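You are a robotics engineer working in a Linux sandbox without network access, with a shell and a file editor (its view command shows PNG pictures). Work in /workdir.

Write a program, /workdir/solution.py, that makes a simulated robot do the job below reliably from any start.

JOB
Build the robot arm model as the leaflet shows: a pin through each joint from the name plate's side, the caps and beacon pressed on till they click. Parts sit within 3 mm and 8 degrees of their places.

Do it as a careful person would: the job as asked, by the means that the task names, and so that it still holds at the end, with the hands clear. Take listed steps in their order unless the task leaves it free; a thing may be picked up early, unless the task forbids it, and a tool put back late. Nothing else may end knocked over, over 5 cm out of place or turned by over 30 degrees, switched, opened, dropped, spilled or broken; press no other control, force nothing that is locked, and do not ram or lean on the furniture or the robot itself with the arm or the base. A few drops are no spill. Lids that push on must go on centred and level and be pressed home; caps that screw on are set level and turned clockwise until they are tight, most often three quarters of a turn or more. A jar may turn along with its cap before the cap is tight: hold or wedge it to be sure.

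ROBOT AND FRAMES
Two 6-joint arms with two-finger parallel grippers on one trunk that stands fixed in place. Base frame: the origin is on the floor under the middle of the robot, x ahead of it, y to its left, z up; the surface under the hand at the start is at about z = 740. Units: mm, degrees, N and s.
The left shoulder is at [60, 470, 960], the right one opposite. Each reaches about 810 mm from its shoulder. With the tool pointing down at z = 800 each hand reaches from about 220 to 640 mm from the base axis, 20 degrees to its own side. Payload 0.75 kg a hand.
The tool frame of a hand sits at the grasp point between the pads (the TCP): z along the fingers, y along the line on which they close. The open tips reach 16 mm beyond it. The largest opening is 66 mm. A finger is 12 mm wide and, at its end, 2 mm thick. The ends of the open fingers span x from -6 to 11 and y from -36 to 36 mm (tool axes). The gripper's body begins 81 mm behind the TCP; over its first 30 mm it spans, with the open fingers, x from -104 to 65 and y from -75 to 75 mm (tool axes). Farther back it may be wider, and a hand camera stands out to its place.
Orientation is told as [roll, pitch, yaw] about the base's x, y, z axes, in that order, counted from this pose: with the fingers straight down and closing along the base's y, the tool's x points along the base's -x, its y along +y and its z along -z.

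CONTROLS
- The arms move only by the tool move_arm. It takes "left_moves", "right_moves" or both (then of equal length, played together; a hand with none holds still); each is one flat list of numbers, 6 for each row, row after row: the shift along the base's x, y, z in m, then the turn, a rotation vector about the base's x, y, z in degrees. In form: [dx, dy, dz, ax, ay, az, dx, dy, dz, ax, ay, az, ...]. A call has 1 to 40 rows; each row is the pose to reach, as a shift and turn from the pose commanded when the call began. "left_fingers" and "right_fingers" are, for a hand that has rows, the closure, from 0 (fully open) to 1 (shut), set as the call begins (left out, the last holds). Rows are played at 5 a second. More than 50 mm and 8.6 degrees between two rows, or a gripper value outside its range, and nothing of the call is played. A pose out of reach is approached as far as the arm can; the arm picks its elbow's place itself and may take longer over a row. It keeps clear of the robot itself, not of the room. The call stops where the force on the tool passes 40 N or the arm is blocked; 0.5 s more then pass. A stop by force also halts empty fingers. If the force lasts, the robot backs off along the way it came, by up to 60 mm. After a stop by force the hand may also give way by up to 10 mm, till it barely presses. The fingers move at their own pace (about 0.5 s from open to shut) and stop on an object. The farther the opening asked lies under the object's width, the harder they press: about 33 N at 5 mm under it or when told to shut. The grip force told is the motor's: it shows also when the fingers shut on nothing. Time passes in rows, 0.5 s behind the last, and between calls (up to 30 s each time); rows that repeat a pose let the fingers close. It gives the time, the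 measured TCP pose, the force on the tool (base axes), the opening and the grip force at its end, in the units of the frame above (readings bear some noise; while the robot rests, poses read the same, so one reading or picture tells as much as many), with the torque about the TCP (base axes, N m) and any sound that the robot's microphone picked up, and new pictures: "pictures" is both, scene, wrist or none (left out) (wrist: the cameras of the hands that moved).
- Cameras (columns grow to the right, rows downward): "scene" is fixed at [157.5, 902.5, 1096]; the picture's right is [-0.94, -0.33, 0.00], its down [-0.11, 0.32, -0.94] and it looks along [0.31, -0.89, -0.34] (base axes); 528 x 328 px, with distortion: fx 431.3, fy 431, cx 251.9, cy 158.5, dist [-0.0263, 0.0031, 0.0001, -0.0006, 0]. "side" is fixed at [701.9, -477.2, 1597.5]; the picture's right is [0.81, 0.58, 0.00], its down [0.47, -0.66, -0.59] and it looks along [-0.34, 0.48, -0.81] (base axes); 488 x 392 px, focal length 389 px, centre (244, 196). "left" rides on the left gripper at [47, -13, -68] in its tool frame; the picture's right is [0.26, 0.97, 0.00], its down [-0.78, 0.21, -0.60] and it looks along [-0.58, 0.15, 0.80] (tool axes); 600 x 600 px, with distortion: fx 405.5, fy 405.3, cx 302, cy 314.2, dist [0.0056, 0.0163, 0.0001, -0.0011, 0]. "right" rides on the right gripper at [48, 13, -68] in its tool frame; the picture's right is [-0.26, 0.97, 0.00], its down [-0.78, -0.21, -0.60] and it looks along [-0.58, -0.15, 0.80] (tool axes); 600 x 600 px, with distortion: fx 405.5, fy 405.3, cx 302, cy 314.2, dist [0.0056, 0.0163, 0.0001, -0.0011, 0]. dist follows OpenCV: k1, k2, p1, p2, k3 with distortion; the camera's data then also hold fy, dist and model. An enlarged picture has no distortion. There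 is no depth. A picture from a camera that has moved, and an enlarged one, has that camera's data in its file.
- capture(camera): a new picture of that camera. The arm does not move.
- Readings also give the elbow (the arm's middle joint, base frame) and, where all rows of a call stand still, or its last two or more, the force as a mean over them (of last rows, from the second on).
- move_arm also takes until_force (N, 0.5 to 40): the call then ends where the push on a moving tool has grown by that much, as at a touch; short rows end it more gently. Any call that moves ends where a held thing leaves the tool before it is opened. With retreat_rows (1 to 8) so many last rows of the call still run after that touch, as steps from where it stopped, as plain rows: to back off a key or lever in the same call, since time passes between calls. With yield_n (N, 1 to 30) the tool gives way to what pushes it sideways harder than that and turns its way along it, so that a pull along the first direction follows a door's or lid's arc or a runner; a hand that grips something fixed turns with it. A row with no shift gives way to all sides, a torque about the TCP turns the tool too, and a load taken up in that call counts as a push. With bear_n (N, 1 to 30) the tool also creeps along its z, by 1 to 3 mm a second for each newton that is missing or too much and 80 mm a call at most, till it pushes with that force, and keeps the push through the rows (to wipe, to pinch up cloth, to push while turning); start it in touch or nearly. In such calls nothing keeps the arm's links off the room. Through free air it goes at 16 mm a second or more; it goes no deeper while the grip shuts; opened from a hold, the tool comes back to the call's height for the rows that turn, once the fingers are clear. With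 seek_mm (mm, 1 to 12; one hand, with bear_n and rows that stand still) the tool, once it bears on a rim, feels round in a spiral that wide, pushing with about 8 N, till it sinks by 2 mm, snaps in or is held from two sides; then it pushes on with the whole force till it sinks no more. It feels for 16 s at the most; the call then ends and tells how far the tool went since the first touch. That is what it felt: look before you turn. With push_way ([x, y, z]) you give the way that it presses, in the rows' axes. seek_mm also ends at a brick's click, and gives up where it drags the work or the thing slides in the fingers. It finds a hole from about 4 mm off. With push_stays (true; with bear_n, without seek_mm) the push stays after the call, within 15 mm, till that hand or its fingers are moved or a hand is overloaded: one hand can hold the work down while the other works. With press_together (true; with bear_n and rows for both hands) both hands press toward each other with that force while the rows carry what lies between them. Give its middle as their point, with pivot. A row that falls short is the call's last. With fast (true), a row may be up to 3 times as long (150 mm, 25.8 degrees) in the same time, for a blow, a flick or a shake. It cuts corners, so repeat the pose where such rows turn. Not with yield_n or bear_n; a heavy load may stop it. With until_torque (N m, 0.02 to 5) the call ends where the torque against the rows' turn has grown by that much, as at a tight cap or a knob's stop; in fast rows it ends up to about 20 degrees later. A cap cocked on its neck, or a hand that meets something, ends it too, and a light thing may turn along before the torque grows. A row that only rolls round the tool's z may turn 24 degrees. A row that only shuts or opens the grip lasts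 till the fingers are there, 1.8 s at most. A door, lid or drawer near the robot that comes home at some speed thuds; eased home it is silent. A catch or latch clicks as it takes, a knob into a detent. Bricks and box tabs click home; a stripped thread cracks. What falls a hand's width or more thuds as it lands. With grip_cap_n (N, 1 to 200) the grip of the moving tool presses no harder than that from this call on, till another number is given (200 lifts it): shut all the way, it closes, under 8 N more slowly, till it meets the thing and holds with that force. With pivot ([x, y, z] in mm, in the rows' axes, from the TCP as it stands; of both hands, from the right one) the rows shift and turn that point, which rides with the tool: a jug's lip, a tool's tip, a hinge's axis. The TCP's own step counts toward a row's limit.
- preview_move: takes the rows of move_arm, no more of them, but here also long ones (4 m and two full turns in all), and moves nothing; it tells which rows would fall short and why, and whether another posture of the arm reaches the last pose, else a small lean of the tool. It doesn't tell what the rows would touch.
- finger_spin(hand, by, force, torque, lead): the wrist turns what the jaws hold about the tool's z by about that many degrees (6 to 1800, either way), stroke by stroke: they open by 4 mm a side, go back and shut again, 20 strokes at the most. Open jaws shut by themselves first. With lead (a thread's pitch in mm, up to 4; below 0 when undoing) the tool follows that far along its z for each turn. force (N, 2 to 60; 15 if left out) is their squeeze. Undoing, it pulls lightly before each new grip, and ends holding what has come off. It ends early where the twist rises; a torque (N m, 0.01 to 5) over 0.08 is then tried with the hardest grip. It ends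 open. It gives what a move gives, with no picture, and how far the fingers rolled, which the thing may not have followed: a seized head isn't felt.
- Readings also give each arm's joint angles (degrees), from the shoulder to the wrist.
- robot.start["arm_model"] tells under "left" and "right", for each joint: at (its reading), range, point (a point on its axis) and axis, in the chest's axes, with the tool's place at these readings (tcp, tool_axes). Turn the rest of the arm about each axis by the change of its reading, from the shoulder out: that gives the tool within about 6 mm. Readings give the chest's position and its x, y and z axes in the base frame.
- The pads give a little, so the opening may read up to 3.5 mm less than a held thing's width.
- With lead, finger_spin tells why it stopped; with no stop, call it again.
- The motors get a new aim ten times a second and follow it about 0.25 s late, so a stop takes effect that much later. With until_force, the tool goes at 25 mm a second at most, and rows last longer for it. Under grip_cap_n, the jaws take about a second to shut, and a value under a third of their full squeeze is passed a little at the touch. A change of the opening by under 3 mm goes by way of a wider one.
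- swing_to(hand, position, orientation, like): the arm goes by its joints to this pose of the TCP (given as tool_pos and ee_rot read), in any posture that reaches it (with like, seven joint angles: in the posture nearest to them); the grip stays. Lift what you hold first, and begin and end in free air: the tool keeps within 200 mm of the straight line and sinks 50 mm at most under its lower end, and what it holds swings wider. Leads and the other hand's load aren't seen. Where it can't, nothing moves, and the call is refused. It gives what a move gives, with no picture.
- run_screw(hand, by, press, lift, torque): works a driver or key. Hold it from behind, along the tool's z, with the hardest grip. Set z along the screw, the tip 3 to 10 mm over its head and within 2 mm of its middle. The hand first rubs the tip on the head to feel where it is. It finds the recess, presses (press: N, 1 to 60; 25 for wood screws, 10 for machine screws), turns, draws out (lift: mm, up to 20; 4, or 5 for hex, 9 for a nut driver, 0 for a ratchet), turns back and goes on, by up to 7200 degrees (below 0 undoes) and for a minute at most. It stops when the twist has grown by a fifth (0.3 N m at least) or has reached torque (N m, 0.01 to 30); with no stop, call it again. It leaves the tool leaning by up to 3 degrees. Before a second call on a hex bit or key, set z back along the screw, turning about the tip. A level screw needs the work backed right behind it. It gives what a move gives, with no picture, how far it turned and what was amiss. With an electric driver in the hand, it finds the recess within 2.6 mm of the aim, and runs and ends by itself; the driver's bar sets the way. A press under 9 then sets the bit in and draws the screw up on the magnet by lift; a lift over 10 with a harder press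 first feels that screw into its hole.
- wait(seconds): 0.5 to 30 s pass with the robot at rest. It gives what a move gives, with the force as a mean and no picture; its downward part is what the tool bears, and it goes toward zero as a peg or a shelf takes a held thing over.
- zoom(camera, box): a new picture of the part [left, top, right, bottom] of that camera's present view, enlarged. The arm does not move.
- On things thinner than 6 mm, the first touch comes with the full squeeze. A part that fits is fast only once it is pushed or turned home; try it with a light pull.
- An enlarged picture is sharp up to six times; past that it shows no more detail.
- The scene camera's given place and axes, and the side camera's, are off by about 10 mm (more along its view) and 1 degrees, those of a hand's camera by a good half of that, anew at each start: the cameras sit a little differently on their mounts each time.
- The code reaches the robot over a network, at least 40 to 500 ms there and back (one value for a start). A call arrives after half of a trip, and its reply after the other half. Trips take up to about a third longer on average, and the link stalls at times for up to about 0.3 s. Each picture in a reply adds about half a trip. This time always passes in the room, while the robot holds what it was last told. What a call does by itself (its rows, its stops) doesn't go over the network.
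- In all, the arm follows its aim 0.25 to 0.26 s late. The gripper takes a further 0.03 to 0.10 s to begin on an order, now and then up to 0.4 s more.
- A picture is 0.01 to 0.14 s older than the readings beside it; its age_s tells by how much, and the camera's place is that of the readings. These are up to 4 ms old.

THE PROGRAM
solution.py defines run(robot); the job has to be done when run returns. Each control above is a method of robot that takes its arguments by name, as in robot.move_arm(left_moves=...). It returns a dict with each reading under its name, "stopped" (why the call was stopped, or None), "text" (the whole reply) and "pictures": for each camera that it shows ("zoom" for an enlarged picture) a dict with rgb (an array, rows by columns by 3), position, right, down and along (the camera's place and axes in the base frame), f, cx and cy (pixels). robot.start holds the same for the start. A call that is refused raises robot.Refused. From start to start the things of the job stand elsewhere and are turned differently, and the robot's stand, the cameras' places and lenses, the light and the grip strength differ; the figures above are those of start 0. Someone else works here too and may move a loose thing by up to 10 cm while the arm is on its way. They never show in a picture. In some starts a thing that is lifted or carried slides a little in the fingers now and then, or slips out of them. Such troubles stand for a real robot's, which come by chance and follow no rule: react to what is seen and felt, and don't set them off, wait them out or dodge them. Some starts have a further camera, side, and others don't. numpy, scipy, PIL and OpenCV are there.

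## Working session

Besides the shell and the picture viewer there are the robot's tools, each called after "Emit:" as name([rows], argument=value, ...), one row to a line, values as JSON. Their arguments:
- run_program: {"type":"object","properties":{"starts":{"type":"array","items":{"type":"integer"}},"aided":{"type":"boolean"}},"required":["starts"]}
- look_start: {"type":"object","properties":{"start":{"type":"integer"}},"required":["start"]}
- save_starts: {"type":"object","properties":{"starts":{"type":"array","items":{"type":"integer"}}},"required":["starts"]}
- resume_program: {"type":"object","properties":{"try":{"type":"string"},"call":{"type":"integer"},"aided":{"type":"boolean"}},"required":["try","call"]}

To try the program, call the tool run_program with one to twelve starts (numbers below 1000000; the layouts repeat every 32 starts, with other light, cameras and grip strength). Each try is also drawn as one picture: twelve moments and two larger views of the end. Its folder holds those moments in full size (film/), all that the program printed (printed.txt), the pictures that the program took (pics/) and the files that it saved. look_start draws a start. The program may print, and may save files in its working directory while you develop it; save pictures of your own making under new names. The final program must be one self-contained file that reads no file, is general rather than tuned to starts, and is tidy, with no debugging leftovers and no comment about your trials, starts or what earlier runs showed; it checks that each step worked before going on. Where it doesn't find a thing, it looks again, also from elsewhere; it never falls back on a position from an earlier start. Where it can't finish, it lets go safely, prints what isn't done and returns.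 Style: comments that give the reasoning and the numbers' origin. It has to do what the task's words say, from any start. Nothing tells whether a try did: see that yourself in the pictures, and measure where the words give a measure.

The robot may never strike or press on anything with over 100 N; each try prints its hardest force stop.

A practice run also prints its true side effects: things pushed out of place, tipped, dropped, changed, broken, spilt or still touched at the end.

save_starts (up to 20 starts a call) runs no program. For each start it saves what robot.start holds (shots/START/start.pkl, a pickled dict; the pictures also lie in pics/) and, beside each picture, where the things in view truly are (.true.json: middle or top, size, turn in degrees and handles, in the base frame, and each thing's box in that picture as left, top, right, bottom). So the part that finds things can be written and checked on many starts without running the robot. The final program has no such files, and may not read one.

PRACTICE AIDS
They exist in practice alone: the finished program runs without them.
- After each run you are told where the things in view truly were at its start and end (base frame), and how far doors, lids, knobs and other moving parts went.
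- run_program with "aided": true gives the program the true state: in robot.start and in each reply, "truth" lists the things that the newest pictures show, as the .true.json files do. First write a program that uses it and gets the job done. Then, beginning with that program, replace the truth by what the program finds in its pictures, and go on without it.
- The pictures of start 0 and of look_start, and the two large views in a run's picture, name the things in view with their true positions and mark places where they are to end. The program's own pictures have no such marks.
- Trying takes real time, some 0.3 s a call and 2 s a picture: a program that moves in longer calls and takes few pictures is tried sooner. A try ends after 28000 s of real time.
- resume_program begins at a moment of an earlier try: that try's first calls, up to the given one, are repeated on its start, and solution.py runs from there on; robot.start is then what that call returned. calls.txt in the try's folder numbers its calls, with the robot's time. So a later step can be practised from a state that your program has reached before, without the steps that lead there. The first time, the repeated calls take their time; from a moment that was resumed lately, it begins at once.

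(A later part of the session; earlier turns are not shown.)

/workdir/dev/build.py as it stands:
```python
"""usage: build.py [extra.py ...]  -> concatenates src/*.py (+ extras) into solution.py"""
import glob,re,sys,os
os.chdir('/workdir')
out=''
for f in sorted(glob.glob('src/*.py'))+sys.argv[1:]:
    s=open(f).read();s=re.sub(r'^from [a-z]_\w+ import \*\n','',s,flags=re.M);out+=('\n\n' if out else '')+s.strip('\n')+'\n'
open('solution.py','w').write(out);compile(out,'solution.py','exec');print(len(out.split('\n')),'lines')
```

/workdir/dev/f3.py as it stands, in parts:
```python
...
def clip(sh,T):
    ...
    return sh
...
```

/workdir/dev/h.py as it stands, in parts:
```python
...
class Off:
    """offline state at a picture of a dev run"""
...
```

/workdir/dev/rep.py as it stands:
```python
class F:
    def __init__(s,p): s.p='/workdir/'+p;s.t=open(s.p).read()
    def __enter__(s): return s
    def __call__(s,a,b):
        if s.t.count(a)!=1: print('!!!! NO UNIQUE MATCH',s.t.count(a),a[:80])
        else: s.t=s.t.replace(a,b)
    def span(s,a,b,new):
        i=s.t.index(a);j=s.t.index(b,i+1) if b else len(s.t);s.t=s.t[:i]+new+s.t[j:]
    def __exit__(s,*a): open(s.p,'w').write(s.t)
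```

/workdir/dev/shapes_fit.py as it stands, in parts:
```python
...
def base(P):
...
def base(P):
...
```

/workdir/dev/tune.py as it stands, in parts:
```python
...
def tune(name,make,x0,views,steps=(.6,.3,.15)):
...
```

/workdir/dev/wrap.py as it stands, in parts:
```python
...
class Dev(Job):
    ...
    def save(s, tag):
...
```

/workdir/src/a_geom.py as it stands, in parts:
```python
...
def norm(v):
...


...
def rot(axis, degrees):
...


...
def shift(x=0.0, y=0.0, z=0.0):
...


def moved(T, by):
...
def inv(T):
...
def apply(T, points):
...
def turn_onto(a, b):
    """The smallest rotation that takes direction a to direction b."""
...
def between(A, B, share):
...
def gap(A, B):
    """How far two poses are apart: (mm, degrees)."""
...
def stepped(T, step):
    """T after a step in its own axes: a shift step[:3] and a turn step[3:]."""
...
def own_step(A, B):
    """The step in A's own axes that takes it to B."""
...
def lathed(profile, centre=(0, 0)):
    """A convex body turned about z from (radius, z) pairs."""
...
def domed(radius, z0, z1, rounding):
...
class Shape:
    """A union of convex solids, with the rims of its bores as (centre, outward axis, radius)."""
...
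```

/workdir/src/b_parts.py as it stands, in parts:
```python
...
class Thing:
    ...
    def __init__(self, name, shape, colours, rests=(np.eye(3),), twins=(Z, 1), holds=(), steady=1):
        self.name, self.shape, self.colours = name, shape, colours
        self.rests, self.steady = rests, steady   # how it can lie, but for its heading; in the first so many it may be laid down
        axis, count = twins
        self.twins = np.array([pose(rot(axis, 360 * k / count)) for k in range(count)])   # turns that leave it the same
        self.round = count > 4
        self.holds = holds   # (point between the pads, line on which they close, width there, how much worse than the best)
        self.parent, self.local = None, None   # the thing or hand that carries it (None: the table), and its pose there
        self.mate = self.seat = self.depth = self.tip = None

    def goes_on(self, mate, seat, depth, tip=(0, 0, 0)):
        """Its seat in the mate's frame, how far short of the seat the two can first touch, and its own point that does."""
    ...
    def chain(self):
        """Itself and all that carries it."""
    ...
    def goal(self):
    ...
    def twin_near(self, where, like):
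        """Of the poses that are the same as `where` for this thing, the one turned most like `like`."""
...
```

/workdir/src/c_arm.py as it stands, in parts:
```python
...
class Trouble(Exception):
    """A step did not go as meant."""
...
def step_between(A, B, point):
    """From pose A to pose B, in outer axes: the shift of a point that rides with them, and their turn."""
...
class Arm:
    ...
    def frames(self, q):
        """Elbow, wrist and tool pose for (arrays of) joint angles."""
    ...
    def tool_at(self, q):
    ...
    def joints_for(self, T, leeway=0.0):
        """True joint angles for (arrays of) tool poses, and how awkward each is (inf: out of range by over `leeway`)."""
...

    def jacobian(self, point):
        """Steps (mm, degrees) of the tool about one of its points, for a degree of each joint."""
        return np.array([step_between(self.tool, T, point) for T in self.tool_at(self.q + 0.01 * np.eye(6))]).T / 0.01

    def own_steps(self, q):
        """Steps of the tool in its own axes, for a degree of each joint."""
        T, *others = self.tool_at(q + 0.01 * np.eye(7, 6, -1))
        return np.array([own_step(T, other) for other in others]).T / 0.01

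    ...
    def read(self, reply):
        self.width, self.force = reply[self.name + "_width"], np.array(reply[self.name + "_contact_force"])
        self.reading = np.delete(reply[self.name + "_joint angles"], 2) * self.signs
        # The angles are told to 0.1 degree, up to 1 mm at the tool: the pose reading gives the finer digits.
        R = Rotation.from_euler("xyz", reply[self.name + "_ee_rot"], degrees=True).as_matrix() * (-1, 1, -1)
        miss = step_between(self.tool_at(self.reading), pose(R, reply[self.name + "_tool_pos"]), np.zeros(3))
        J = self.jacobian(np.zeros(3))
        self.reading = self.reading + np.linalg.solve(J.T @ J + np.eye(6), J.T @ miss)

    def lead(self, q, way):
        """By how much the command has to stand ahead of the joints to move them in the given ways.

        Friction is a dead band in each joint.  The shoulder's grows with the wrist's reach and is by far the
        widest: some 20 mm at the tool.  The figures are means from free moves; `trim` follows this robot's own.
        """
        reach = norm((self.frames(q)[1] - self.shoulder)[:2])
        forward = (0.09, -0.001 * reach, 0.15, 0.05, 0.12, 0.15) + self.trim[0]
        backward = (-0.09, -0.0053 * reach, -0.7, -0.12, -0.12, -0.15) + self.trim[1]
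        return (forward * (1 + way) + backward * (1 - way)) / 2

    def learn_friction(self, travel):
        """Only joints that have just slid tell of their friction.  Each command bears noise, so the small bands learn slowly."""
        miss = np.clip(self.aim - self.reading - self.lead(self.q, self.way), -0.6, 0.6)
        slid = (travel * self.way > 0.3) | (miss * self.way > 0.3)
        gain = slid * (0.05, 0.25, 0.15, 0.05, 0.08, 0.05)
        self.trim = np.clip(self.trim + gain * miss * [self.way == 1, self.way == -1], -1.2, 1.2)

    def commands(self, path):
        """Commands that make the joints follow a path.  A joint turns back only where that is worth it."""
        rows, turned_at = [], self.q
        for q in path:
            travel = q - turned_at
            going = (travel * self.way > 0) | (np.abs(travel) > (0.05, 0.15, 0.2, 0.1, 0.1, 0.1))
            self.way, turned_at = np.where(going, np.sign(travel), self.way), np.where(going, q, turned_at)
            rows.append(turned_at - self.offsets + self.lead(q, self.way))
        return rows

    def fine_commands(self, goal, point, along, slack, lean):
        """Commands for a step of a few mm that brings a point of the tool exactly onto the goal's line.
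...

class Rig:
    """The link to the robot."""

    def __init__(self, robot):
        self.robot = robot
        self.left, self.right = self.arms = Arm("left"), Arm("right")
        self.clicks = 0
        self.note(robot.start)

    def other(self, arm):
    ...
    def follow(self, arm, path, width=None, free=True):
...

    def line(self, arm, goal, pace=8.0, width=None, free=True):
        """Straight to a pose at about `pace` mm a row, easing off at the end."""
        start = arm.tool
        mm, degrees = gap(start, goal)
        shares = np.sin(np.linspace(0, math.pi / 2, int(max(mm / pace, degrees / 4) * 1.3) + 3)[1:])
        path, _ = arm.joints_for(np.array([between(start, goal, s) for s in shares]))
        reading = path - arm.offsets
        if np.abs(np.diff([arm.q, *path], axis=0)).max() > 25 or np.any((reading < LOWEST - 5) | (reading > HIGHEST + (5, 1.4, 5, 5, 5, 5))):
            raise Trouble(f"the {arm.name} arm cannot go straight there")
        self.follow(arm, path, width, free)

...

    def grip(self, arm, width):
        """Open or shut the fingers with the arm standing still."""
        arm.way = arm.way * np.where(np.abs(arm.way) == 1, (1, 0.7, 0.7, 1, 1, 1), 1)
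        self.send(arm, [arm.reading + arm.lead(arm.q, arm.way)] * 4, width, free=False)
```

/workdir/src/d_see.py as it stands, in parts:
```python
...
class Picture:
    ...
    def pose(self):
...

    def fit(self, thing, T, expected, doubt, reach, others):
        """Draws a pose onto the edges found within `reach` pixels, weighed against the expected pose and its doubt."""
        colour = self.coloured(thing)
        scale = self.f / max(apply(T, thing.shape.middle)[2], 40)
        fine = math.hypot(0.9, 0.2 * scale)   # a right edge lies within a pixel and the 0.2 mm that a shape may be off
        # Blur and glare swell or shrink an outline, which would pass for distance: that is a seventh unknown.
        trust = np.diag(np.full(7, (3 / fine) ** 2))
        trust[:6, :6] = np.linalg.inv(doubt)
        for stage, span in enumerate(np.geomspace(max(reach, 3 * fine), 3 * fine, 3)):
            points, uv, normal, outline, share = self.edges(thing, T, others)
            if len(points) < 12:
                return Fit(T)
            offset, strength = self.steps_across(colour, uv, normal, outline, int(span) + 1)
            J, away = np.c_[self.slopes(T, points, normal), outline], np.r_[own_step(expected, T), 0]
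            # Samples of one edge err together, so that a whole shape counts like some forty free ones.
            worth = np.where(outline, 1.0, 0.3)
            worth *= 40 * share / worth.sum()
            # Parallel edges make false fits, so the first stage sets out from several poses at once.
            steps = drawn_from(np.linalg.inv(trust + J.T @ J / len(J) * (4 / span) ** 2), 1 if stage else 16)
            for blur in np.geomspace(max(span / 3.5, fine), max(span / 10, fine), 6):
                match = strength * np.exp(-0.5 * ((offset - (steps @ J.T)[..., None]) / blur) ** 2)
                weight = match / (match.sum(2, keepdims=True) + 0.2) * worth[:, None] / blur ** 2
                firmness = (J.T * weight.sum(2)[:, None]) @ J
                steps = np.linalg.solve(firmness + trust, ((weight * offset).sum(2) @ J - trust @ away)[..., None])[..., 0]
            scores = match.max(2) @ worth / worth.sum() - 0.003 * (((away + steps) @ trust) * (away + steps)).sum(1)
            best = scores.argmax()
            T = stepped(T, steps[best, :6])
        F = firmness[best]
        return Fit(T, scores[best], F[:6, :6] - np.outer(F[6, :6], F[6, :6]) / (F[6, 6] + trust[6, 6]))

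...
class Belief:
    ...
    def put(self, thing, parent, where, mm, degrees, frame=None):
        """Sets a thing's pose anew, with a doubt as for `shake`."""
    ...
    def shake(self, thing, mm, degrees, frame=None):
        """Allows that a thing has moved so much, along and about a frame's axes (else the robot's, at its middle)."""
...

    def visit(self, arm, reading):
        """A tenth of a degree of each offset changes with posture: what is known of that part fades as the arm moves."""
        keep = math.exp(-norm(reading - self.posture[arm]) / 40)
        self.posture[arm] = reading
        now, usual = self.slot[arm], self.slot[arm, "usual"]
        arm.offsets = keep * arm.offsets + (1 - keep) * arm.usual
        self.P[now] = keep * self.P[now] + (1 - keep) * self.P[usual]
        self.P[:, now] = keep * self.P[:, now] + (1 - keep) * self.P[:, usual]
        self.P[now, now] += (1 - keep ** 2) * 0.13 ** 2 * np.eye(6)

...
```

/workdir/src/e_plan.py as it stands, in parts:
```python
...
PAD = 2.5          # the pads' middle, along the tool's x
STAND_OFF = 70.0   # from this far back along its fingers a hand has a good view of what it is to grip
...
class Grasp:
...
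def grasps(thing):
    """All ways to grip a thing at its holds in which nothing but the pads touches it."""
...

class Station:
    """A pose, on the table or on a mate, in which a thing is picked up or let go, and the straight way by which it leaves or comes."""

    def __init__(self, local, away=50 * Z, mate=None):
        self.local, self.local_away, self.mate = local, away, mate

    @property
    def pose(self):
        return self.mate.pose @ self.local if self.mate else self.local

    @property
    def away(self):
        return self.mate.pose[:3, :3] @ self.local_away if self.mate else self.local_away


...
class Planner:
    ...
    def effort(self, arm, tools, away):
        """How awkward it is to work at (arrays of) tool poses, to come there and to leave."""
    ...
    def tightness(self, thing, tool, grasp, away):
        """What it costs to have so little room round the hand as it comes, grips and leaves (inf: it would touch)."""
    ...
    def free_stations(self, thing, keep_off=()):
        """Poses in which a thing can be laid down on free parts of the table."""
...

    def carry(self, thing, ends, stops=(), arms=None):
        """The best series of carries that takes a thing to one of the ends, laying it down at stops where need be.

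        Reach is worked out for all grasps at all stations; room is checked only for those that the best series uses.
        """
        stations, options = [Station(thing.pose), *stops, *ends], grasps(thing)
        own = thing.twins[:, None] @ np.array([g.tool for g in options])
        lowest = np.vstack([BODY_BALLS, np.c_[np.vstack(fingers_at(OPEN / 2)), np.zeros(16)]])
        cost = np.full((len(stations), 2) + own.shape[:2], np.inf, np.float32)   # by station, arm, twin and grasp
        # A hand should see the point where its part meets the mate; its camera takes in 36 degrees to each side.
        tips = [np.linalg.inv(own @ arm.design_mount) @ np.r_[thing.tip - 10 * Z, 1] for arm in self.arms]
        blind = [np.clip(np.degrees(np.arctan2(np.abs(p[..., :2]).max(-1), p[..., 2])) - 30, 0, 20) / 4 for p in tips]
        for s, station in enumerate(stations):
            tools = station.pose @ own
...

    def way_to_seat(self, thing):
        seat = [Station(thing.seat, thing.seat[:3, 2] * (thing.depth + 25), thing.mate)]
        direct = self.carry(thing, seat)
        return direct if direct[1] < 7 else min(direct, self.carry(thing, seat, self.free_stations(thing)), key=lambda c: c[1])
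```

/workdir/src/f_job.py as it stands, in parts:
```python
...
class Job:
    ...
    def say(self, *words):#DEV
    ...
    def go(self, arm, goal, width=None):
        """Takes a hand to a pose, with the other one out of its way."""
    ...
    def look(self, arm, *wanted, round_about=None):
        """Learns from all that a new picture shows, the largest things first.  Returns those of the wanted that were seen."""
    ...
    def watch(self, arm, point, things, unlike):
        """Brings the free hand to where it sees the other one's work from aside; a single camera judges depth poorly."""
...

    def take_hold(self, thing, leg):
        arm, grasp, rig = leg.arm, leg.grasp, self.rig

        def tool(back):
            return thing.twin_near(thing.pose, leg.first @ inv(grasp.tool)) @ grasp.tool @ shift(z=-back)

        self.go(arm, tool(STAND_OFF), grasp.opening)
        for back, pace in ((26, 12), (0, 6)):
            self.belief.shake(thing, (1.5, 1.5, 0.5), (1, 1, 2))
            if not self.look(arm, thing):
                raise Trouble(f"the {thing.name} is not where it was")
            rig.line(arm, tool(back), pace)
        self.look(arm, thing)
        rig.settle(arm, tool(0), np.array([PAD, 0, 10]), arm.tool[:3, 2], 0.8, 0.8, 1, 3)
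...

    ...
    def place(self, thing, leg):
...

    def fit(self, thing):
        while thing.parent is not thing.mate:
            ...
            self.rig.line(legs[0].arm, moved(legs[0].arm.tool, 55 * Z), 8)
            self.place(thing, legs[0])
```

```bash
cd /workdir/dev; sed -n '1,2p;$p' ../runs/022_start1/calls.txt; python - <<'E'
from rep import F
with F('src/c_arm.py') as r:
    r.span('    def lead(','class Rig','''    def lead(self, q, way):
        """By how much the command has to stand ahead of the joints to move them in the given ways.

        Each joint sags under its load, and friction is a dead band about that.  The shoulder's is by far the
        widest: some 20 mm at the tool.  The figures are fitted to free moves; `trim` follows this robot's own.
        """
        elbow, wrist, tool = self.frames(q + 0.01 * np.eye(7, 6, -1))
        height = 1.3 * elbow[:, 2] + 3.05 * wrist[:, 2] + tool[:, 2, 3] - 7 * tool[:, 2, 0]
        load = (height[1:] - height[0]) / 0.01
        band = (0.13, 0.405 + 0.0187 * abs(load[1]), 0.375, 0.115, 0.17, 0.16) + self.trim[1]
        return load * (0, 0.036, 0.019, 0.132, 0.065, 1.08) + self.trim[0] + way * band

    def learn_friction(self, travel):
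        """Only a joint that has just slid tells of its friction, and as each move bears 0.6 mm of noise, little at a time."""
        miss = np.clip(self.aim - self.reading - self.lead(self.q, self.way), -0.6, 0.6)
        self.trim = self.trim + (travel * self.way > 0.5) * miss * (0.01, 0.06, 0.02, 0.01, 0.01, 0.01) * [np.ones(6), self.way]

    def commands(self, path):
        """Commands that make the joints follow a path.  A joint turns back only where that is worth it."""
        rows, turned_at = [], self.q
        for q in path:
            travel = q - turned_at
            going = (travel * self.way > 0) | (np.abs(travel) > (0.04, 0.06, 0.1, 0.1, 0.1, 0.1))
            self.way, turned_at = np.where(going, np.sign(travel), self.way), np.where(going, q, turned_at)
            rows.append(q - self.offsets + self.lead(q, self.way))
        return rows


''')
    r.span('    def line(','    def grip','''    def line(self, arm, goal, pace=8.0, start=None, free=True):
        """Straight to a pose at about `pace` mm a row, easing off at the end; from `start`, if the hand is a little off it."""
        start = arm.tool if start is None else start
        mm, degrees = gap(start, goal)
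        shares = np.sin(np.linspace(0, math.pi / 2, int(max(mm / pace, degrees / 4) * 1.3) + 3))
        path, awkward = arm.joints_for(np.array([between(start, goal, s) for s in shares]), 5)
        if np.abs(np.diff([arm.q, *path], axis=0)).max() > 25 or np.isinf(awkward[-1]):
            raise Trouble(f"the {arm.name} arm cannot go straight there")
        self.follow(arm, path, free=free)

''')
    r.span('    def jacobian','    def own_steps','')
    r('''        miss = step_between(self.tool_at(self.reading), pose(R, reply[self.name + "_tool_pos"]), np.zeros(3))
        J = self.jacobian(np.zeros(3))
''','''        miss, J = own_step(self.tool_at(self.reading), pose(R, reply[self.name + "_tool_pos"])), self.own_steps(self.reading)
''')
with F('src/b_parts.py') as r:
    r("self.mate = self.seat = self.depth = self.tip = None","self.goes_on(None, None, 0)")
with F('src/d_see.py') as r:
    r('''    def visit(self''','''    def loosen(self, root):
        """After a touch the model may have slid on the table, and its parts may lean as far as their play lets them."""
        self.shake(root, (1, 1, 0), (0, 0, 0.7))
        for part in sorted(self.things, key=lambda t: len(t.chain)):
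            if part.mate and part.parent is part.mate and root in part.chain:
                self.put(part, part.mate, part.twin_near(part.goal, part.pose), 0.3, 1.6, part.goal @ shift(*part.tip + part.depth / 2 * Z))

    def visit(self''')
with F('src/e_plan.py') as r:
    r("def carry(self, thing, ends, stops=(), arms=None):","def carry(self, thing, ends, stops=(), arms=None, options=None):")
    r("*stops, *ends], grasps(thing)","*stops, *ends], options or grasps(thing)")
    r("[Station(thing.pose), *stops","[Station(thing.pose, 50 * Z * (not options)), *stops")
    r('''    def way_to_seat''','''    def grip_in_place(self, thing, options, arms=None):
        legs, _ = self.carry(thing, [Station(thing.pose, 0 * Z)], arms=arms, options=options)
        if not legs:
            raise Trouble(f"no hand gets at the {thing.name}")
        return legs[0]

    def way_to_seat''')
    r('''class Station:''','''def pinches(top, bottom, reach):
    """Grasps along a pin's axis between two heights; the fingertips end 17 mm less `reach` beyond the axis."""
    R = turn_onto(Y, Z)
    return [Grasp(pose(R @ rot(Z, turn), (0, 0, (top + bottom) / 2)) @ shift(-PAD - 1, 0, -reach), top - bottom + 4, 0) for turn in (0, 180)]


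class Station:''')
with F('src/f_job.py') as r:
    r.span('    def take_hold','    def fit(','''    def reach_for(self, thing, leg):
        """Brings the open fingers round a thing, looking at it on the way; returns the pose that they were to take."""
        arm, grasp = leg.arm, leg.grasp

        def tool(back):
            return thing.twin_near(thing.pose, leg.first @ inv(grasp.tool)) @ grasp.tool @ shift(z=-back)

        self.go(arm, tool(STAND_OFF), grasp.opening)
        for back, pace in ((26, 12), (0, 6)):
            self.belief.shake(thing.chain[-1], (1.5, 1.5, 0.3), (0.5, 0.5, 2))
            if not self.look(arm, thing):
                raise Trouble(f"the {thing.name} is not where it was")
            self.rig.line(arm, tool(back), pace)
        for _ in range(2):
            if gap(arm.tool, tool(0))[0] > 1.3:
                self.rig.line(arm, tool(0))
        self.say("grip", thing.name, own_step(arm.tool, tool(0)))#DEV
        return tool(0)

    def take_hold(self, thing, leg):
        arm, meant = leg.arm, self.reach_for(thing, leg)
        self.rig.grip(arm, 0)
        if not -4 < arm.width - leg.grasp.width < 2.5:
            raise Trouble(f"the fingers shut to {arm.width:.0f} mm on the {thing.name}")
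        squared = stepped(arm.tool, own_step(arm.tool, meant) * (1, 0, 1, 0, 1, 0))   # the pads centre and square what they grip
        self.belief.put(thing, arm, squared @ inv(meant) @ thing.pose, (0.7, 0.25, 0.7), (0.7, 1.5, 0.7), arm.tool @ shift(PAD, 0, 10))
        arm.held = thing

    def let_go(self, arm, opening):
        thing, arm.held = arm.held, None
        if thing:
            self.belief.put(thing, None, thing.pose, 2, 3)
        self.rig.grip(arm, opening)
        self.rig.line(arm, arm.tool @ shift(z=-STAND_OFF), 10)

    def look_together(self, arm, point, *wanted):
        seen, helper = self.look(arm, *wanted), self.rig.other(arm)
        if helper not in self.parked:
            seen |= self.look(helper, *wanted, round_about=point)
        return len(seen) == len(wanted)

    def insert(self, thing, leg, end=0.5):
        arm, rig, belief, mate = leg.arm, self.rig, self.belief, thing.mate
        axis, gate, hover = thing.goal[:3, 2], apply(thing.goal, thing.tip + thing.depth * Z), norm(leg.station.away)

        def tool(short):
            return thing.twin_near(thing.goal, leg.last @ thing.local) @ shift(z=short) @ inv(thing.local) if thing.round else \\
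                moved(thing.twin_near(thing.goal, leg.last @ thing.local) @ inv(thing.local), thing.goal[:3, 2] * short)

        def check(mm, degrees):
            """How far the part's tip is off its line, and how far short of its seat."""
            belief.shake(thing, (mm, 0.1, mm), (0.2, degrees, 0.2), arm.tool @ shift(PAD, 0, 10))
            if not self.look_together(arm, gate, thing, mate):
                raise Trouble(f"the {thing.name} or its place is not to be seen")
            x, y, z = apply(inv(thing.goal) @ thing.twin_near(thing.pose, thing.goal), thing.tip) - thing.tip
            self.say("at", np.array([x, y, z]), own_step(thing.goal, thing.twin_near(thing.pose, thing.goal))[3:], arm.force)#DEV
            return math.hypot(x, y), z

        self.go(arm, tool(hover))
        self.watch(rig.other(arm), gate, [thing, mate], [(arm.tool @ arm.mount)[:3, 3]])
        check(0.8, 2)
        for attempt in range(3):
            rig.line(arm, tool(thing.depth + 5), 6)
            if check(0.2, 0.5)[0] < 1.5:
                break
        seated = tool(0)
        shorts = [thing.depth + 5, *np.arange(thing.depth - 6, end + 5, -13), end]
        for before, short in zip(shorts, shorts[1:]):
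            rig.line(arm, moved(seated, axis * short), 3, moved(seated, axis * before), free=False)
            self.say("to", short, thing.goal[:3, :3].T @ (arm.tool - seated)[:3, 3])#DEV
            belief.loosen(self.kit.base)
            check(0.5, 1.5)
        self.let_go(arm, leg.grasp.opening)
        thing.parent, thing.local = mate, inv(mate.pose) @ thing.pose
        belief.loosen(self.kit.base)
        belief.shake(thing, (1, 1, 3), 2, thing.goal)
        seen = self.look_together(arm, gate, thing)
        self.say("seat", thing.name, seen, own_step(thing.twin_near(thing.goal, thing.pose), thing.pose))#DEV

    def lay_down(self, thing, leg):
        arm = leg.arm
        tool = thing.twin_near(leg.station.pose, leg.last @ thing.local) @ inv(thing.local)
        self.go(arm, moved(tool, leg.station.away))
        self.look(arm, thing)
        tool = thing.twin_near(leg.station.pose, leg.last @ thing.local) @ inv(thing.local)
        self.rig.line(arm, moved(tool, 0.7 * Z), 6, free=False)
        self.let_go(arm, leg.grasp.opening)
        self.look(arm, thing)

    def pinch(self, pin, bottom, reach):
        leg = self.planner.grip_in_place(pin, pinches(8, bottom, reach))
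        self.reach_for(pin, leg)
        self.watch(self.rig.other(leg.arm), pin.middle, [pin], [])#DEV
        self.look_together(leg.arm, pin.middle)#DEV
        self.rig.grip(leg.arm, 0)
        self.say("pinched", leg.arm.width, self.rig.clicks)#DEV
        self.belief.loosen(self.kit.base)
        self.look_together(leg.arm, pin.middle)#DEV
        self.let_go(leg.arm, leg.grasp.opening)
        self.belief.loosen(self.kit.base)
        self.look_together(leg.arm, pin.middle)

''')
    r("            self.place(thing, legs[0])","            (self.insert if legs[0].station.mate else self.lay_down)(thing, legs[0], *more)")
    r("def fit(self, thing):","def fit(self, thing, *more):")
E
cat > s1.py <<'E'
RESUME = '/workdir/runs/022_start1/ck/206.pkl'
def script(job):
    k = job.kit
    for a in job.rig.arms: a.trim = a.trim * 0
    job.belief.shake(k.base, (2, 2, 0), 0)
    job.fit(k.pins[0]); job.save('pin in')
    job.pinch(k.pins[0], -26.8, 22.5); job.save('pin home')
    job.fit(k.caps[0], 2.5); job.save('cap hung')
E
cd ..; python dev/build.py dev/wrap.py dev/s1.py; cd dev; cat > t7.py <<'E'
from h import *
o=Off('022');o.load(248,'ck');k=o.kit
for b,r in((-26.8,22.5),(-39,12)):
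    l=o.pl.grip_in_place(k.pins[0],pinches(8,b,r));print(l.arm.name,inv(k.base.pose)@l.first,l.grasp.opening)
print(o.pl.way_to_seat(k.caps[0]))
E
python t7.py
```

```text
1 1.2 s swing_to
2 2.4 s swing_to
248 469.7 s zoom
1661 lines
left [[ 0.96  0.   -0.26  2.22]
 [-0.   -1.   -0.01 -3.39]
 [-0.26  0.01 -0.96 87.1 ]
 [ 0.    0.    0.    1.  ]] 53.8
left [[ 0.86  0.   -0.5   2.69]
 [-0.   -1.   -0.01  2.63]
 [-0.5   0.01 -0.86 76.55]
 [ 0.    0.    0.    1.  ]] 66.0
([<e_plan.Leg object at 0x7f2c622add30>], np.float32(1.9069853))
```

Emit:
resume_program(try="022_start1", call=206, aided=true)

```text
start 1: the program ran to its end; ended at 455 s after 28 calls; force stops 0; side effects: none; picture: runs/024_start1/film.png
truly, at the start (base frame, mm): model base middle [331.0, -27.0, 760.0], turned 57.0 degrees; pale green base ring middle [267.0, 161.0, 745.0], turned 71.0 degrees; green shoulder middle [493.0, -9.0, 769.0], turned 179.0 degrees; model motor middle [539.0, -343.0, 754.0], turned 82.0 degrees; cream upper arm middle [421.0, 286.0, 753.0], turned -109.0 degrees; green forearm middle [614.0, 206.0, 761.0], turned -86.0 degrees; steel counterweight middle [621.0, 57.0, 747.0], turned 124.0 degrees; cream gripper head middle [426.0, 438.0, 753.0], turned 127.0 degrees; orange finger middle [465.0, 144.0, 774.0], turned -91.0 degrees; orange finger middle [518.0, 143.0, 774.0], turned -91.0 degrees; black joint pin middle [384.0, -211.0, 757.0], turned -88.0 degrees; black joint pin middle [386.0, -259.0, 757.0], turned -88.0 degrees; black joint pin middle [388.0, -307.0, 757.0], turned -88.0 degrees; yellow cube middle [544.0, -118.0, 751.0], turned 131.0 degrees; green name plate middle [415.0, -360.0, 761.0], turned 2.0 degrees;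 blue pin cap middle [441.0, -208.0, 757.0], turned -88.0 degrees
truly, at the end (base frame, mm): model base middle [331.0, -26.0, 760.0], turned 57.0 degrees; pale green base ring middle [305.0, -52.0, 759.0], turned 59.0 degrees; green shoulder middle [297.0, -63.0, 793.0], turned 57.0 degrees; model motor middle [282.0, -86.0, 795.0], turned 143.0 degrees; cream upper arm middle [299.0, -61.0, 850.0], turned 57.0 degrees; green forearm middle [614.0, 206.0, 761.0], turned -86.0 degrees; steel counterweight middle [621.0, 57.0, 747.0], turned 124.0 degrees; cream gripper head middle [426.0, 438.0, 753.0], turned 127.0 degrees; orange finger middle [465.0, 144.0, 774.0], turned -91.0 degrees; orange finger middle [518.0, 143.0, 774.0], turned -91.0 degrees; black joint pin middle [307.0, -53.0, 804.0], turned 57.0 degrees; black joint pin middle [386.0, -259.0, 757.0], turned -88.0 degrees; black joint pin middle [388.0, -307.0, 757.0], turned -88.0 degrees; yellow cube middle [364.0, 40.0, 765.0], turned 147.0 degrees; green name plate middle [415.0, -360.0, 761.0], turned 2.0 degrees; blue pin cap middle [441.0, -208.0, 757.0], turned -88.0 degrees
_in_place(pin, pinches(8, bottom, reach))
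  File "solution.py", line 1362, in grip_in_place
    raise Trouble(f"no hand gets at the {thing.name}")
<run_path>.Trouble: no hand gets at the shoulder pin
```

```bash
cd /workdir; cat > dev/lg <<'E'
#!/bin/bash
# lg run [from] [to] : compact log
cat /workdir/runs/$1*/log.txt | awk -v a=${2:-0} -v b=${3:-99999} '($1+0>=a && $1+0<=b) || $1+0==0' | cut -c1-220 | grep -v "^    \|^$" | sed -E 's/ (fintra|pintra|innfin|outfin|nampla|cub|bea|mot|rin|cou):[0-9]+//g' | tr -s ' '
E
chmod +x dev/lg; dev/lg 024
```

```text
206 0s plan shoulder pin 2.4 [('right', 22, 19, 19)]
209 404s look r *shopin:43 elbpin:42 wripin:56 shocap:81 elbcap:85
211 407s look r *shopin:52 elbpin:35 wripin:52 shocap:80 elbcap:86
212 411s grip shoulder pin [-0.5 0.1 0.1 -0.1 -0. 0. ]
217 428s look r bas:46 *sho:65 *shopin:70
218 428s look l upparm:87 *sho:78 *shopin:61 elbpin:50 wripin:34 shocap:63
218 428s at [-0.2 1.5 62.7] [0.8 0. 0. ] [-2.7 -2.2 1. ]
220 433s look r bas:50 *sho:65 *shopin:57
221 433s look l upparm:95 *sho:76 *shopin:53 shocap:67 elbcap:52
221 433s at [-0.9 0.3 39.7] [0.1 0.4 0. ] [ 5.4 5.8 -3.3]
222 437s to 29.0 [ 0.2 0.6 29.6]
223 437s look r bas:48 *sho:68 *shopin:51
224 437s look l upparm:92 *sho:78 *shopin:62 shocap:69 elbcap:63
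224 437s at [ 0.4 0.7 29.4] [-0.1 0.1 -0. ] [ 5.5 5.6 -2.3]
225 442s to 16.0 [-0.5 0.2 17.1]
226 442s look r bas:50 *sho:68 *shopin:56
227 442s look l *sho:74 *shopin:72 shocap:73 elbcap:68
227 442s at [-0. 0.3 17.7] [-0.2 0.2 -0. ] [ 4.7 4.8 -2.2]
228 446s to 0.5 [0.2 0.5 1.5]
229 446s look r bas:53 *sho:70 *shopin:38
230 446s look l *sho:73 *shopin:69 shocap:74 elbcap:63 wricap:80
230 446s at [0.4 0.5 2.7] [ 0. -0.1 0. ] [ 3.2 3.9 -1.8]
233 453s look r bas:57 upparm:85 sho:71 *shopin:48
234 453s look l upparm:91 sho:79 *shopin:52 elbpin:72 wripin:50 shocap:67 elbcap:64 wricap:80
234 453s seat shoulder pin True [ 0.4 0.2 3.3 0.9 -0.6 0. ]
234 453s CHECKPOINT pin in cpu 5
234 453s Traceback (most recent call last):
 File "solution.py", line 1647, in run
 File "solution.py", line 1659, in script
 File "solution.py", line 1563, in pinch
 File "solution.py", line 1362, in grip_in_place
<run_path>.Trouble: no hand gets at the shoulder pin
234 453s CHECKPOINT end cpu 6
```

```bash
cd /workdir/dev; cat > s1.py <<'E'
RESUME = '/workdir/runs/024_start1/ov/230.pkl'
def script(job):
    k = job.kit; job.belief.P = job.belief.P.astype(float); a = job.rig.right; t = k.pins[0]
    job.rig.line(a, moved(a.tool, -4 * t.goal[:3, 2]), 3, free=False)
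    job.let_go(a, 37)
    t.parent, t.local = t.mate, inv(t.mate.pose) @ t.pose
    job.belief.loosen(k.base); job.belief.shake(t, (1, 1, 3), 2, t.goal); job.look_together(a, t.middle, t)
    job.say(own_step(t.twin_near(t.goal, t.pose), t.pose)); job.save('pin home')
    job.fit(k.caps[0], 2.5); job.save('cap hung')
E
cd ..; python dev/build.py dev/wrap.py dev/s1.py; cd dev; python crop.py 024 "shoulder pin" 211 217 218 233 "shoulder cap" 209 211
```

```text
1662 lines
```

Emit:
resume_program(try="024_start1", call=229, aided=true)

```text
start 1: the program ran to its end; ended at 511 s after 27 calls; force stops 0; side effects: none; picture: runs/025_start1/film.png
truly, at the start (base frame, mm): model base middle [331.0, -27.0, 760.0], turned 57.0 degrees; pale green base ring middle [267.0, 161.0, 745.0], turned 71.0 degrees; green shoulder middle [493.0, -9.0, 769.0], turned 179.0 degrees; model motor middle [539.0, -343.0, 754.0], turned 82.0 degrees; cream upper arm middle [421.0, 286.0, 753.0], turned -109.0 degrees; green forearm middle [614.0, 206.0, 761.0], turned -86.0 degrees; steel counterweight middle [621.0, 57.0, 747.0], turned 124.0 degrees; cream gripper head middle [426.0, 438.0, 753.0], turned 127.0 degrees; orange finger middle [465.0, 144.0, 774.0], turned -91.0 degrees; orange finger middle [518.0, 143.0, 774.0], turned -91.0 degrees; black joint pin middle [384.0, -211.0, 757.0], turned -88.0 degrees; black joint pin middle [386.0, -259.0, 757.0], turned -88.0 degrees; black joint pin middle [388.0, -307.0, 757.0], turned -88.0 degrees; yellow cube middle [544.0, -118.0, 751.0], turned 131.0 degrees; green name plate middle [415.0, -360.0, 761.0], turned 2.0 degrees; blue pin cap middle [441.0, -208.0, 757.0], turned -88.0 degrees
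truly, at the end (base frame, mm): model base middle [330.0, -26.0, 760.0], turned 57.0 degrees; pale green base ring middle [305.0, -52.0, 759.0], turned 59.0 degrees; green shoulder middle [297.0, -63.0, 793.0], turned 57.0 degrees; model motor middle [283.0, -86.0, 795.0], turned 143.0 degrees; cream upper arm middle [298.0, -61.0, 850.0], turned 57.0 degrees; green forearm middle [614.0, 206.0, 761.0], turned -86.0 degrees; steel counterweight middle [621.0, 57.0, 747.0], turned 124.0 degrees; cream gripper head middle [426.0, 438.0, 753.0], turned 127.0 degrees; orange finger middle [465.0, 144.0, 774.0], turned -91.0 degrees; orange finger middle [518.0, 143.0, 774.0], turned -91.0 degrees; black joint pin middle [306.0, -52.0, 804.0], turned 57.0 degrees; black joint pin middle [386.0, -259.0, 757.0], turned -88.0 degrees; black joint pin middle [388.0, -307.0, 757.0], turned -88.0 degrees; yellow cube middle [363.0, 40.0, 765.0], turned 147.0 degrees; green name plate middle [415.0, -360.0, 761.0], turned 2.0 degrees; blue pin cap middle [287.0, -41.0, 803.0], turned 57.0 degrees
```

```bash
cd /workdir; dev/lg 025
```

```text
233 454s look r bas:54 upparm:85 sho:68 *shopin:52
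234 454s look l upparm:71 sho:83 *shopin:66 elbpin:71 wripin:52 shocap:72 elbcap:68 wricap:80
234 454s [-0.5 0.2 1.5 0.5 -0.9 0. ]
234 454s CHECKPOINT pin home cpu 2
234 454s plan shoulder cap 3.1 [('right', 22, 20, 19)]
237 468s look r wripin:47 *shocap:75 elbcap:75 wricap:77
239 471s look r *shocap:80 elbcap:80
240 475s grip shoulder cap [-0. -0.5 0.2 0.3 -0.2 0.1]
245 494s look r *shopin:54 *shocap:75
246 494s look l upparm:89 sho:69 *shopin:63 *shocap:84
246 494s at [-2.4 -1.7 33.1] [-0.2 -1.1 0. ] [-0.9 -2.1 0.9]
248 498s look r sho:67 *shopin:None *shocap:71
249 498s look l upparm:89 sho:71 *shopin:55 *shocap:30
249 498s at [ 0.4 -0.4 11.9] [-0.1 -0. 0. ] [ 2.3 6.6 -3.3]
250 502s to 2.5 [ 0.2 -0. 2. ]
251 502s look r sho:59 *shopin:None *shocap:72
252 502s look l upparm:90 sho:62 *shopin:68 *shocap:None
252 502s at [ 0.1 -0.3 0.7] [ 0.1 0.3 -0. ] [ 2.9 6. -2.8]
255 509s look r bas:57 upparm:73 sho:75 *shocap:87
256 509s look l upparm:91 sho:70 shopin:72 *shocap:80
256 509s seat shoulder cap True [ 0.6 0.2 1.1 -0. 0.6 0. ]
256 509s CHECKPOINT cap hung cpu 7
256 509s CHECKPOINT end cpu 7
```

View /workdir/pics/l1.png

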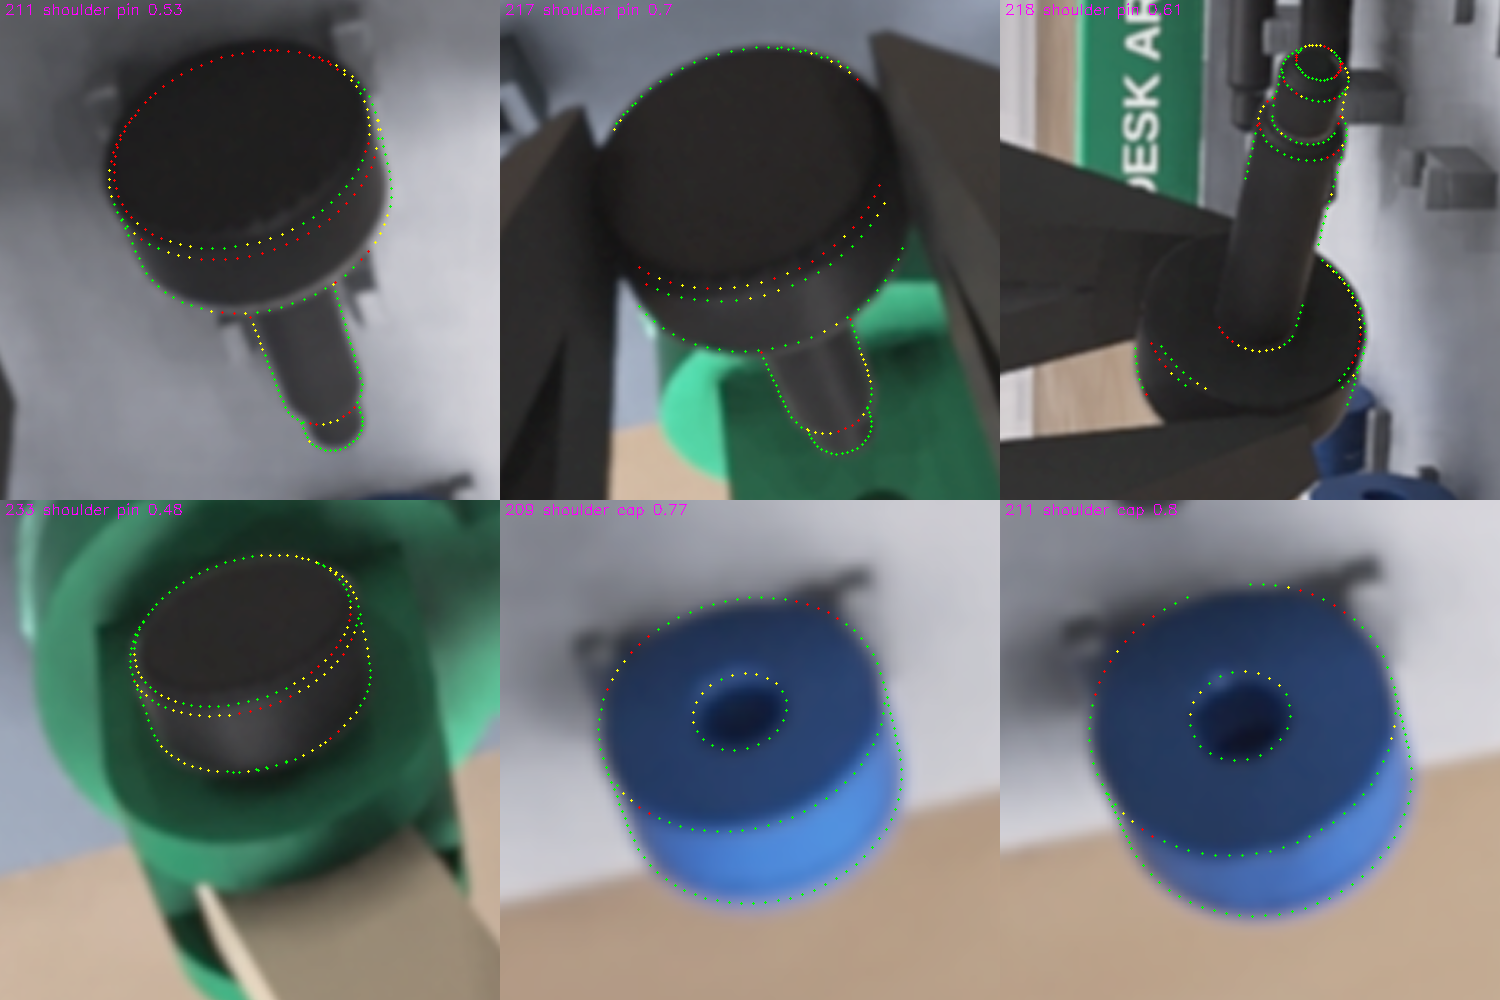

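```bash
cd /workdir/dev; grep -ci "sound\|click" ../runs/025*/replies.txt; cat > t7.py <<'E'
from h import *
o=Off('025');o.load(256,'ck');k=o.kit
l=o.pl.grip_in_place(k.pins[0],pinches(8,-40,12));print(l.arm.name,l.grasp.opening)
t=k.forearm;print(t.pose,o.pl.way_to_seat(t),len(o.pl.free_stations(t)))
G=grasps(t);own=np.array([g.tool for g in G])
for nm,T,aw in(('pick',t.pose,50*Z),('seat',t.goal,60*Z)):
  for a in o.arms:
    e=o.pl.effort(a,T@own,aw);i=np.argsort(e)[:30];print(nm,a.name,np.isfinite(e).sum(),[(round(e[j],1),round(o.pl.tightness(t,T@own[j],G[j],aw),1)) for j in i[::6]])
E
python t7.py | sed 's/np.float64//g'
```

```text
0
left 66.0
[[  0.07   1.    -0.01 607.86]
 [ -0.98   0.07   0.17 232.94]
 [  0.17  -0.01   0.99 757.18]
 [  0.     0.     0.     1.  ]] ([], inf) 324
pick left 99 [((0.2), (0.0)), ((0.2), (0.0)), ((0.4), (0.0)), ((0.4), (0.0)), ((0.6), (0.0))]
pick right 0 [((inf), inf), ((inf), inf), ((inf), inf), ((inf), inf), ((inf), inf)]
seat left 106 [((0.0), inf), ((0.1), inf), ((0.2), inf), ((0.2), inf), ((0.4), inf)]
seat right 94 [((0.0), inf), ((0.0), inf), ((0.1), inf), ((0.2), inf), ((0.6), inf)]
```

```bash
cd /workdir/dev; python - <<'E'
from rep import F
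with F('src/d_see.py') as r:
    r("part.twin_near(part.goal, part.pose), 0.3, 1.6","part.goal, 0.3, 1.6")
E
cat > t5.py <<'E'
from tune import *
tune('shoulder pin',lambda R,h,r,a,r2,b:Shape([lathed([(R,0),(R,h)]),lathed([(r,0),(r,-a+1),(r2,-a)]),lathed([(r2,-a),(r2,-b+1.2),(r2-1,-b)])],spacing=1),(11,8,4,28,3,35),[('024',(209,211,217,218,220,221,233,234)),('025',(233,234,246,256))],(.4,.15))
tune('shoulder cap',lambda R,h,b,c:Shape([domed(R,0,h,c)],[((0,0,0),-Z,b)],1),(11,11,3.7,1),[('024',(209,211)),('025',(237,239,245,246,255,256))],(.4,.15))
E
python t5.py; cat > s1.py <<'E'
RESUME = '/workdir/runs/025_start1/ck/256.pkl'
def script(job):
    k = job.kit; job.belief.loosen(k.base)
    job.pinch(k.pins[0], -40, 12); job.save('capped')
    for t in (k.forearm, k.pins[1], k.caps[1], k.weight, k.head, k.pins[2], k.caps[2], *k.fingers, k.beacon):
        job.save(t.name); job.fit(t, -1.5 if t in k.pins else 2.5 if t in k.caps else 0.5)
        if t in k.caps: job.save('hung'); job.pinch(t.mate, -40, 12)
E
cd ..; python dev/build.py dev/wrap.py dev/s1.py
```

```text
shoulder pin [11.  8.  4. 28.  3. 35.] (np.float64(0.6339234183238455), array([0.62, 0.68, 0.77, 0.65, 0.59, 0.66, 0.5 , 0.53, 0.55, 0.65, 0.67, 0.73]))
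 -> [11.   8.   4.  28.   3.  34.6] (np.float64(0.6407895473590485), array([0.62, 0.67, 0.76, 0.66, 0.61, 0.66, 0.5 , 0.56, 0.55, 0.69, 0.7 , 0.73]))
shoulder cap [11.  11.   3.7  1. ] (np.float64(0.8502570346905838), array([0.81, 0.8 , 0.83, 0.84, 0.86, 0.86, 0.93, 0.87]))
 -> [11.  11.   3.3  1.4] (np.float64(0.8625569115026738), array([0.8 , 0.84, 0.84, 0.86, 0.85, 0.87, 0.94, 0.9 ]))
1660 lines
```

Emit:
resume_program(try="025_start1", call=256, aided=true)

```text
start 1: the program ran to its end; ended at 571 s after 25 calls; force stops 0; side effects: arm fore is still touched; picture: runs/026_start1/film.png
truly, at the start (base frame, mm): model base middle [331.0, -27.0, 760.0], turned 57.0 degrees; pale green base ring middle [267.0, 161.0, 745.0], turned 71.0 degrees; green shoulder middle [493.0, -9.0, 769.0], turned 179.0 degrees; model motor middle [539.0, -343.0, 754.0], turned 82.0 degrees; cream upper arm middle [421.0, 286.0, 753.0], turned -109.0 degrees; green forearm middle [614.0, 206.0, 761.0], turned -86.0 degrees; steel counterweight middle [621.0, 57.0, 747.0], turned 124.0 degrees; cream gripper head middle [426.0, 438.0, 753.0], turned 127.0 degrees; orange finger middle [465.0, 144.0, 774.0], turned -91.0 degrees; orange finger middle [518.0, 143.0, 774.0], turned -91.0 degrees; black joint pin middle [384.0, -211.0, 757.0], turned -88.0 degrees; black joint pin middle [386.0, -259.0, 757.0], turned -88.0 degrees; black joint pin middle [388.0, -307.0, 757.0], turned -88.0 degrees; yellow cube middle [544.0, -118.0, 751.0], turned 131.0 degrees; green name plate middle [415.0, -360.0, 761.0], turned 2.0 degrees; blue pin cap middle [441.0, -208.0, 757.0], turned -88.0 degrees
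truly, at the end (base frame, mm): model base middle [330.0, -26.0, 760.0], turned 57.0 degrees; pale green base ring middle [305.0, -52.0, 759.0], turned 59.0 degrees; green shoulder middle [297.0, -64.0, 793.0], turned 57.0 degrees; model motor middle [283.0, -86.0, 795.0], turned 143.0 degrees; cream upper arm middle [299.0, -61.0, 850.0], turned 57.0 degrees; green forearm middle [616.0, 205.0, 816.0], turned -87.0 degrees; steel counterweight middle [621.0, 57.0, 747.0], turned 124.0 degrees; cream gripper head middle [426.0, 438.0, 753.0], turned 127.0 degrees; orange finger middle [465.0, 144.0, 774.0], turned -91.0 degrees; orange finger middle [518.0, 143.0, 774.0], turned -91.0 degrees; black joint pin middle [306.0, -53.0, 803.0], turned 57.0 degrees; black joint pin middle [386.0, -259.0, 757.0], turned -88.0 degrees; black joint pin middle [388.0, -307.0, 757.0], turned -88.0 degrees; yellow cube middle [363.0, 40.0, 765.0], turned 147.0 degrees; green name plate middle [415.0, -360.0, 761.0], turned 2.0 degrees; blue pin cap middle [288.0, -42.0, 803.0], turned 57.0 degrees
 else self.lay_down)(thing, legs[0], *more)
    ~~~~~~~~~~~~~~~~~~~~~~~~~~~~~~~~~~~~~~~~~~~~~~~~~~~~~~~~^^^^^^^^^^^^^^^^^^^^^^^
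TypeError: Job.lay_down() takes 3 positional arguments but 4 were given
```

```bash
cd /workdir; dev/lg 026 | grep -v look; grep -i "sound\|click" runs/026*/replies.txt | sed -E 's/(left|right)_(tool|ee|torq|joint|cont)[a-z_ ]+: [^|]*\| //g'
```

```text
263 532s grip shoulder pin [-0.7 -0.1 0.3 -0.1 0.1 0.1]
267 540s pinched 45.6 0
273 548s CHECKPOINT capped cpu 3
273 548s CHECKPOINT forearm cpu 3
273 548s plan forearm 3.9 [('left', 26.8, 20, 20), ('left', 26.8, 10, 20)]
279 566s grip forearm [ 0.3 -0.2 -0.2 -0.1 -0.1 0.1]
281 571s Traceback (most recent call last):
 File "solution.py", line 1647, in run
 File "solution.py", line 1658, in script
 File "solution.py", line 1583, in fit
TypeError: Job.lay_down() takes 3 positional arguments but 4 were given
281 571s CHECKPOINT end cpu 5
```

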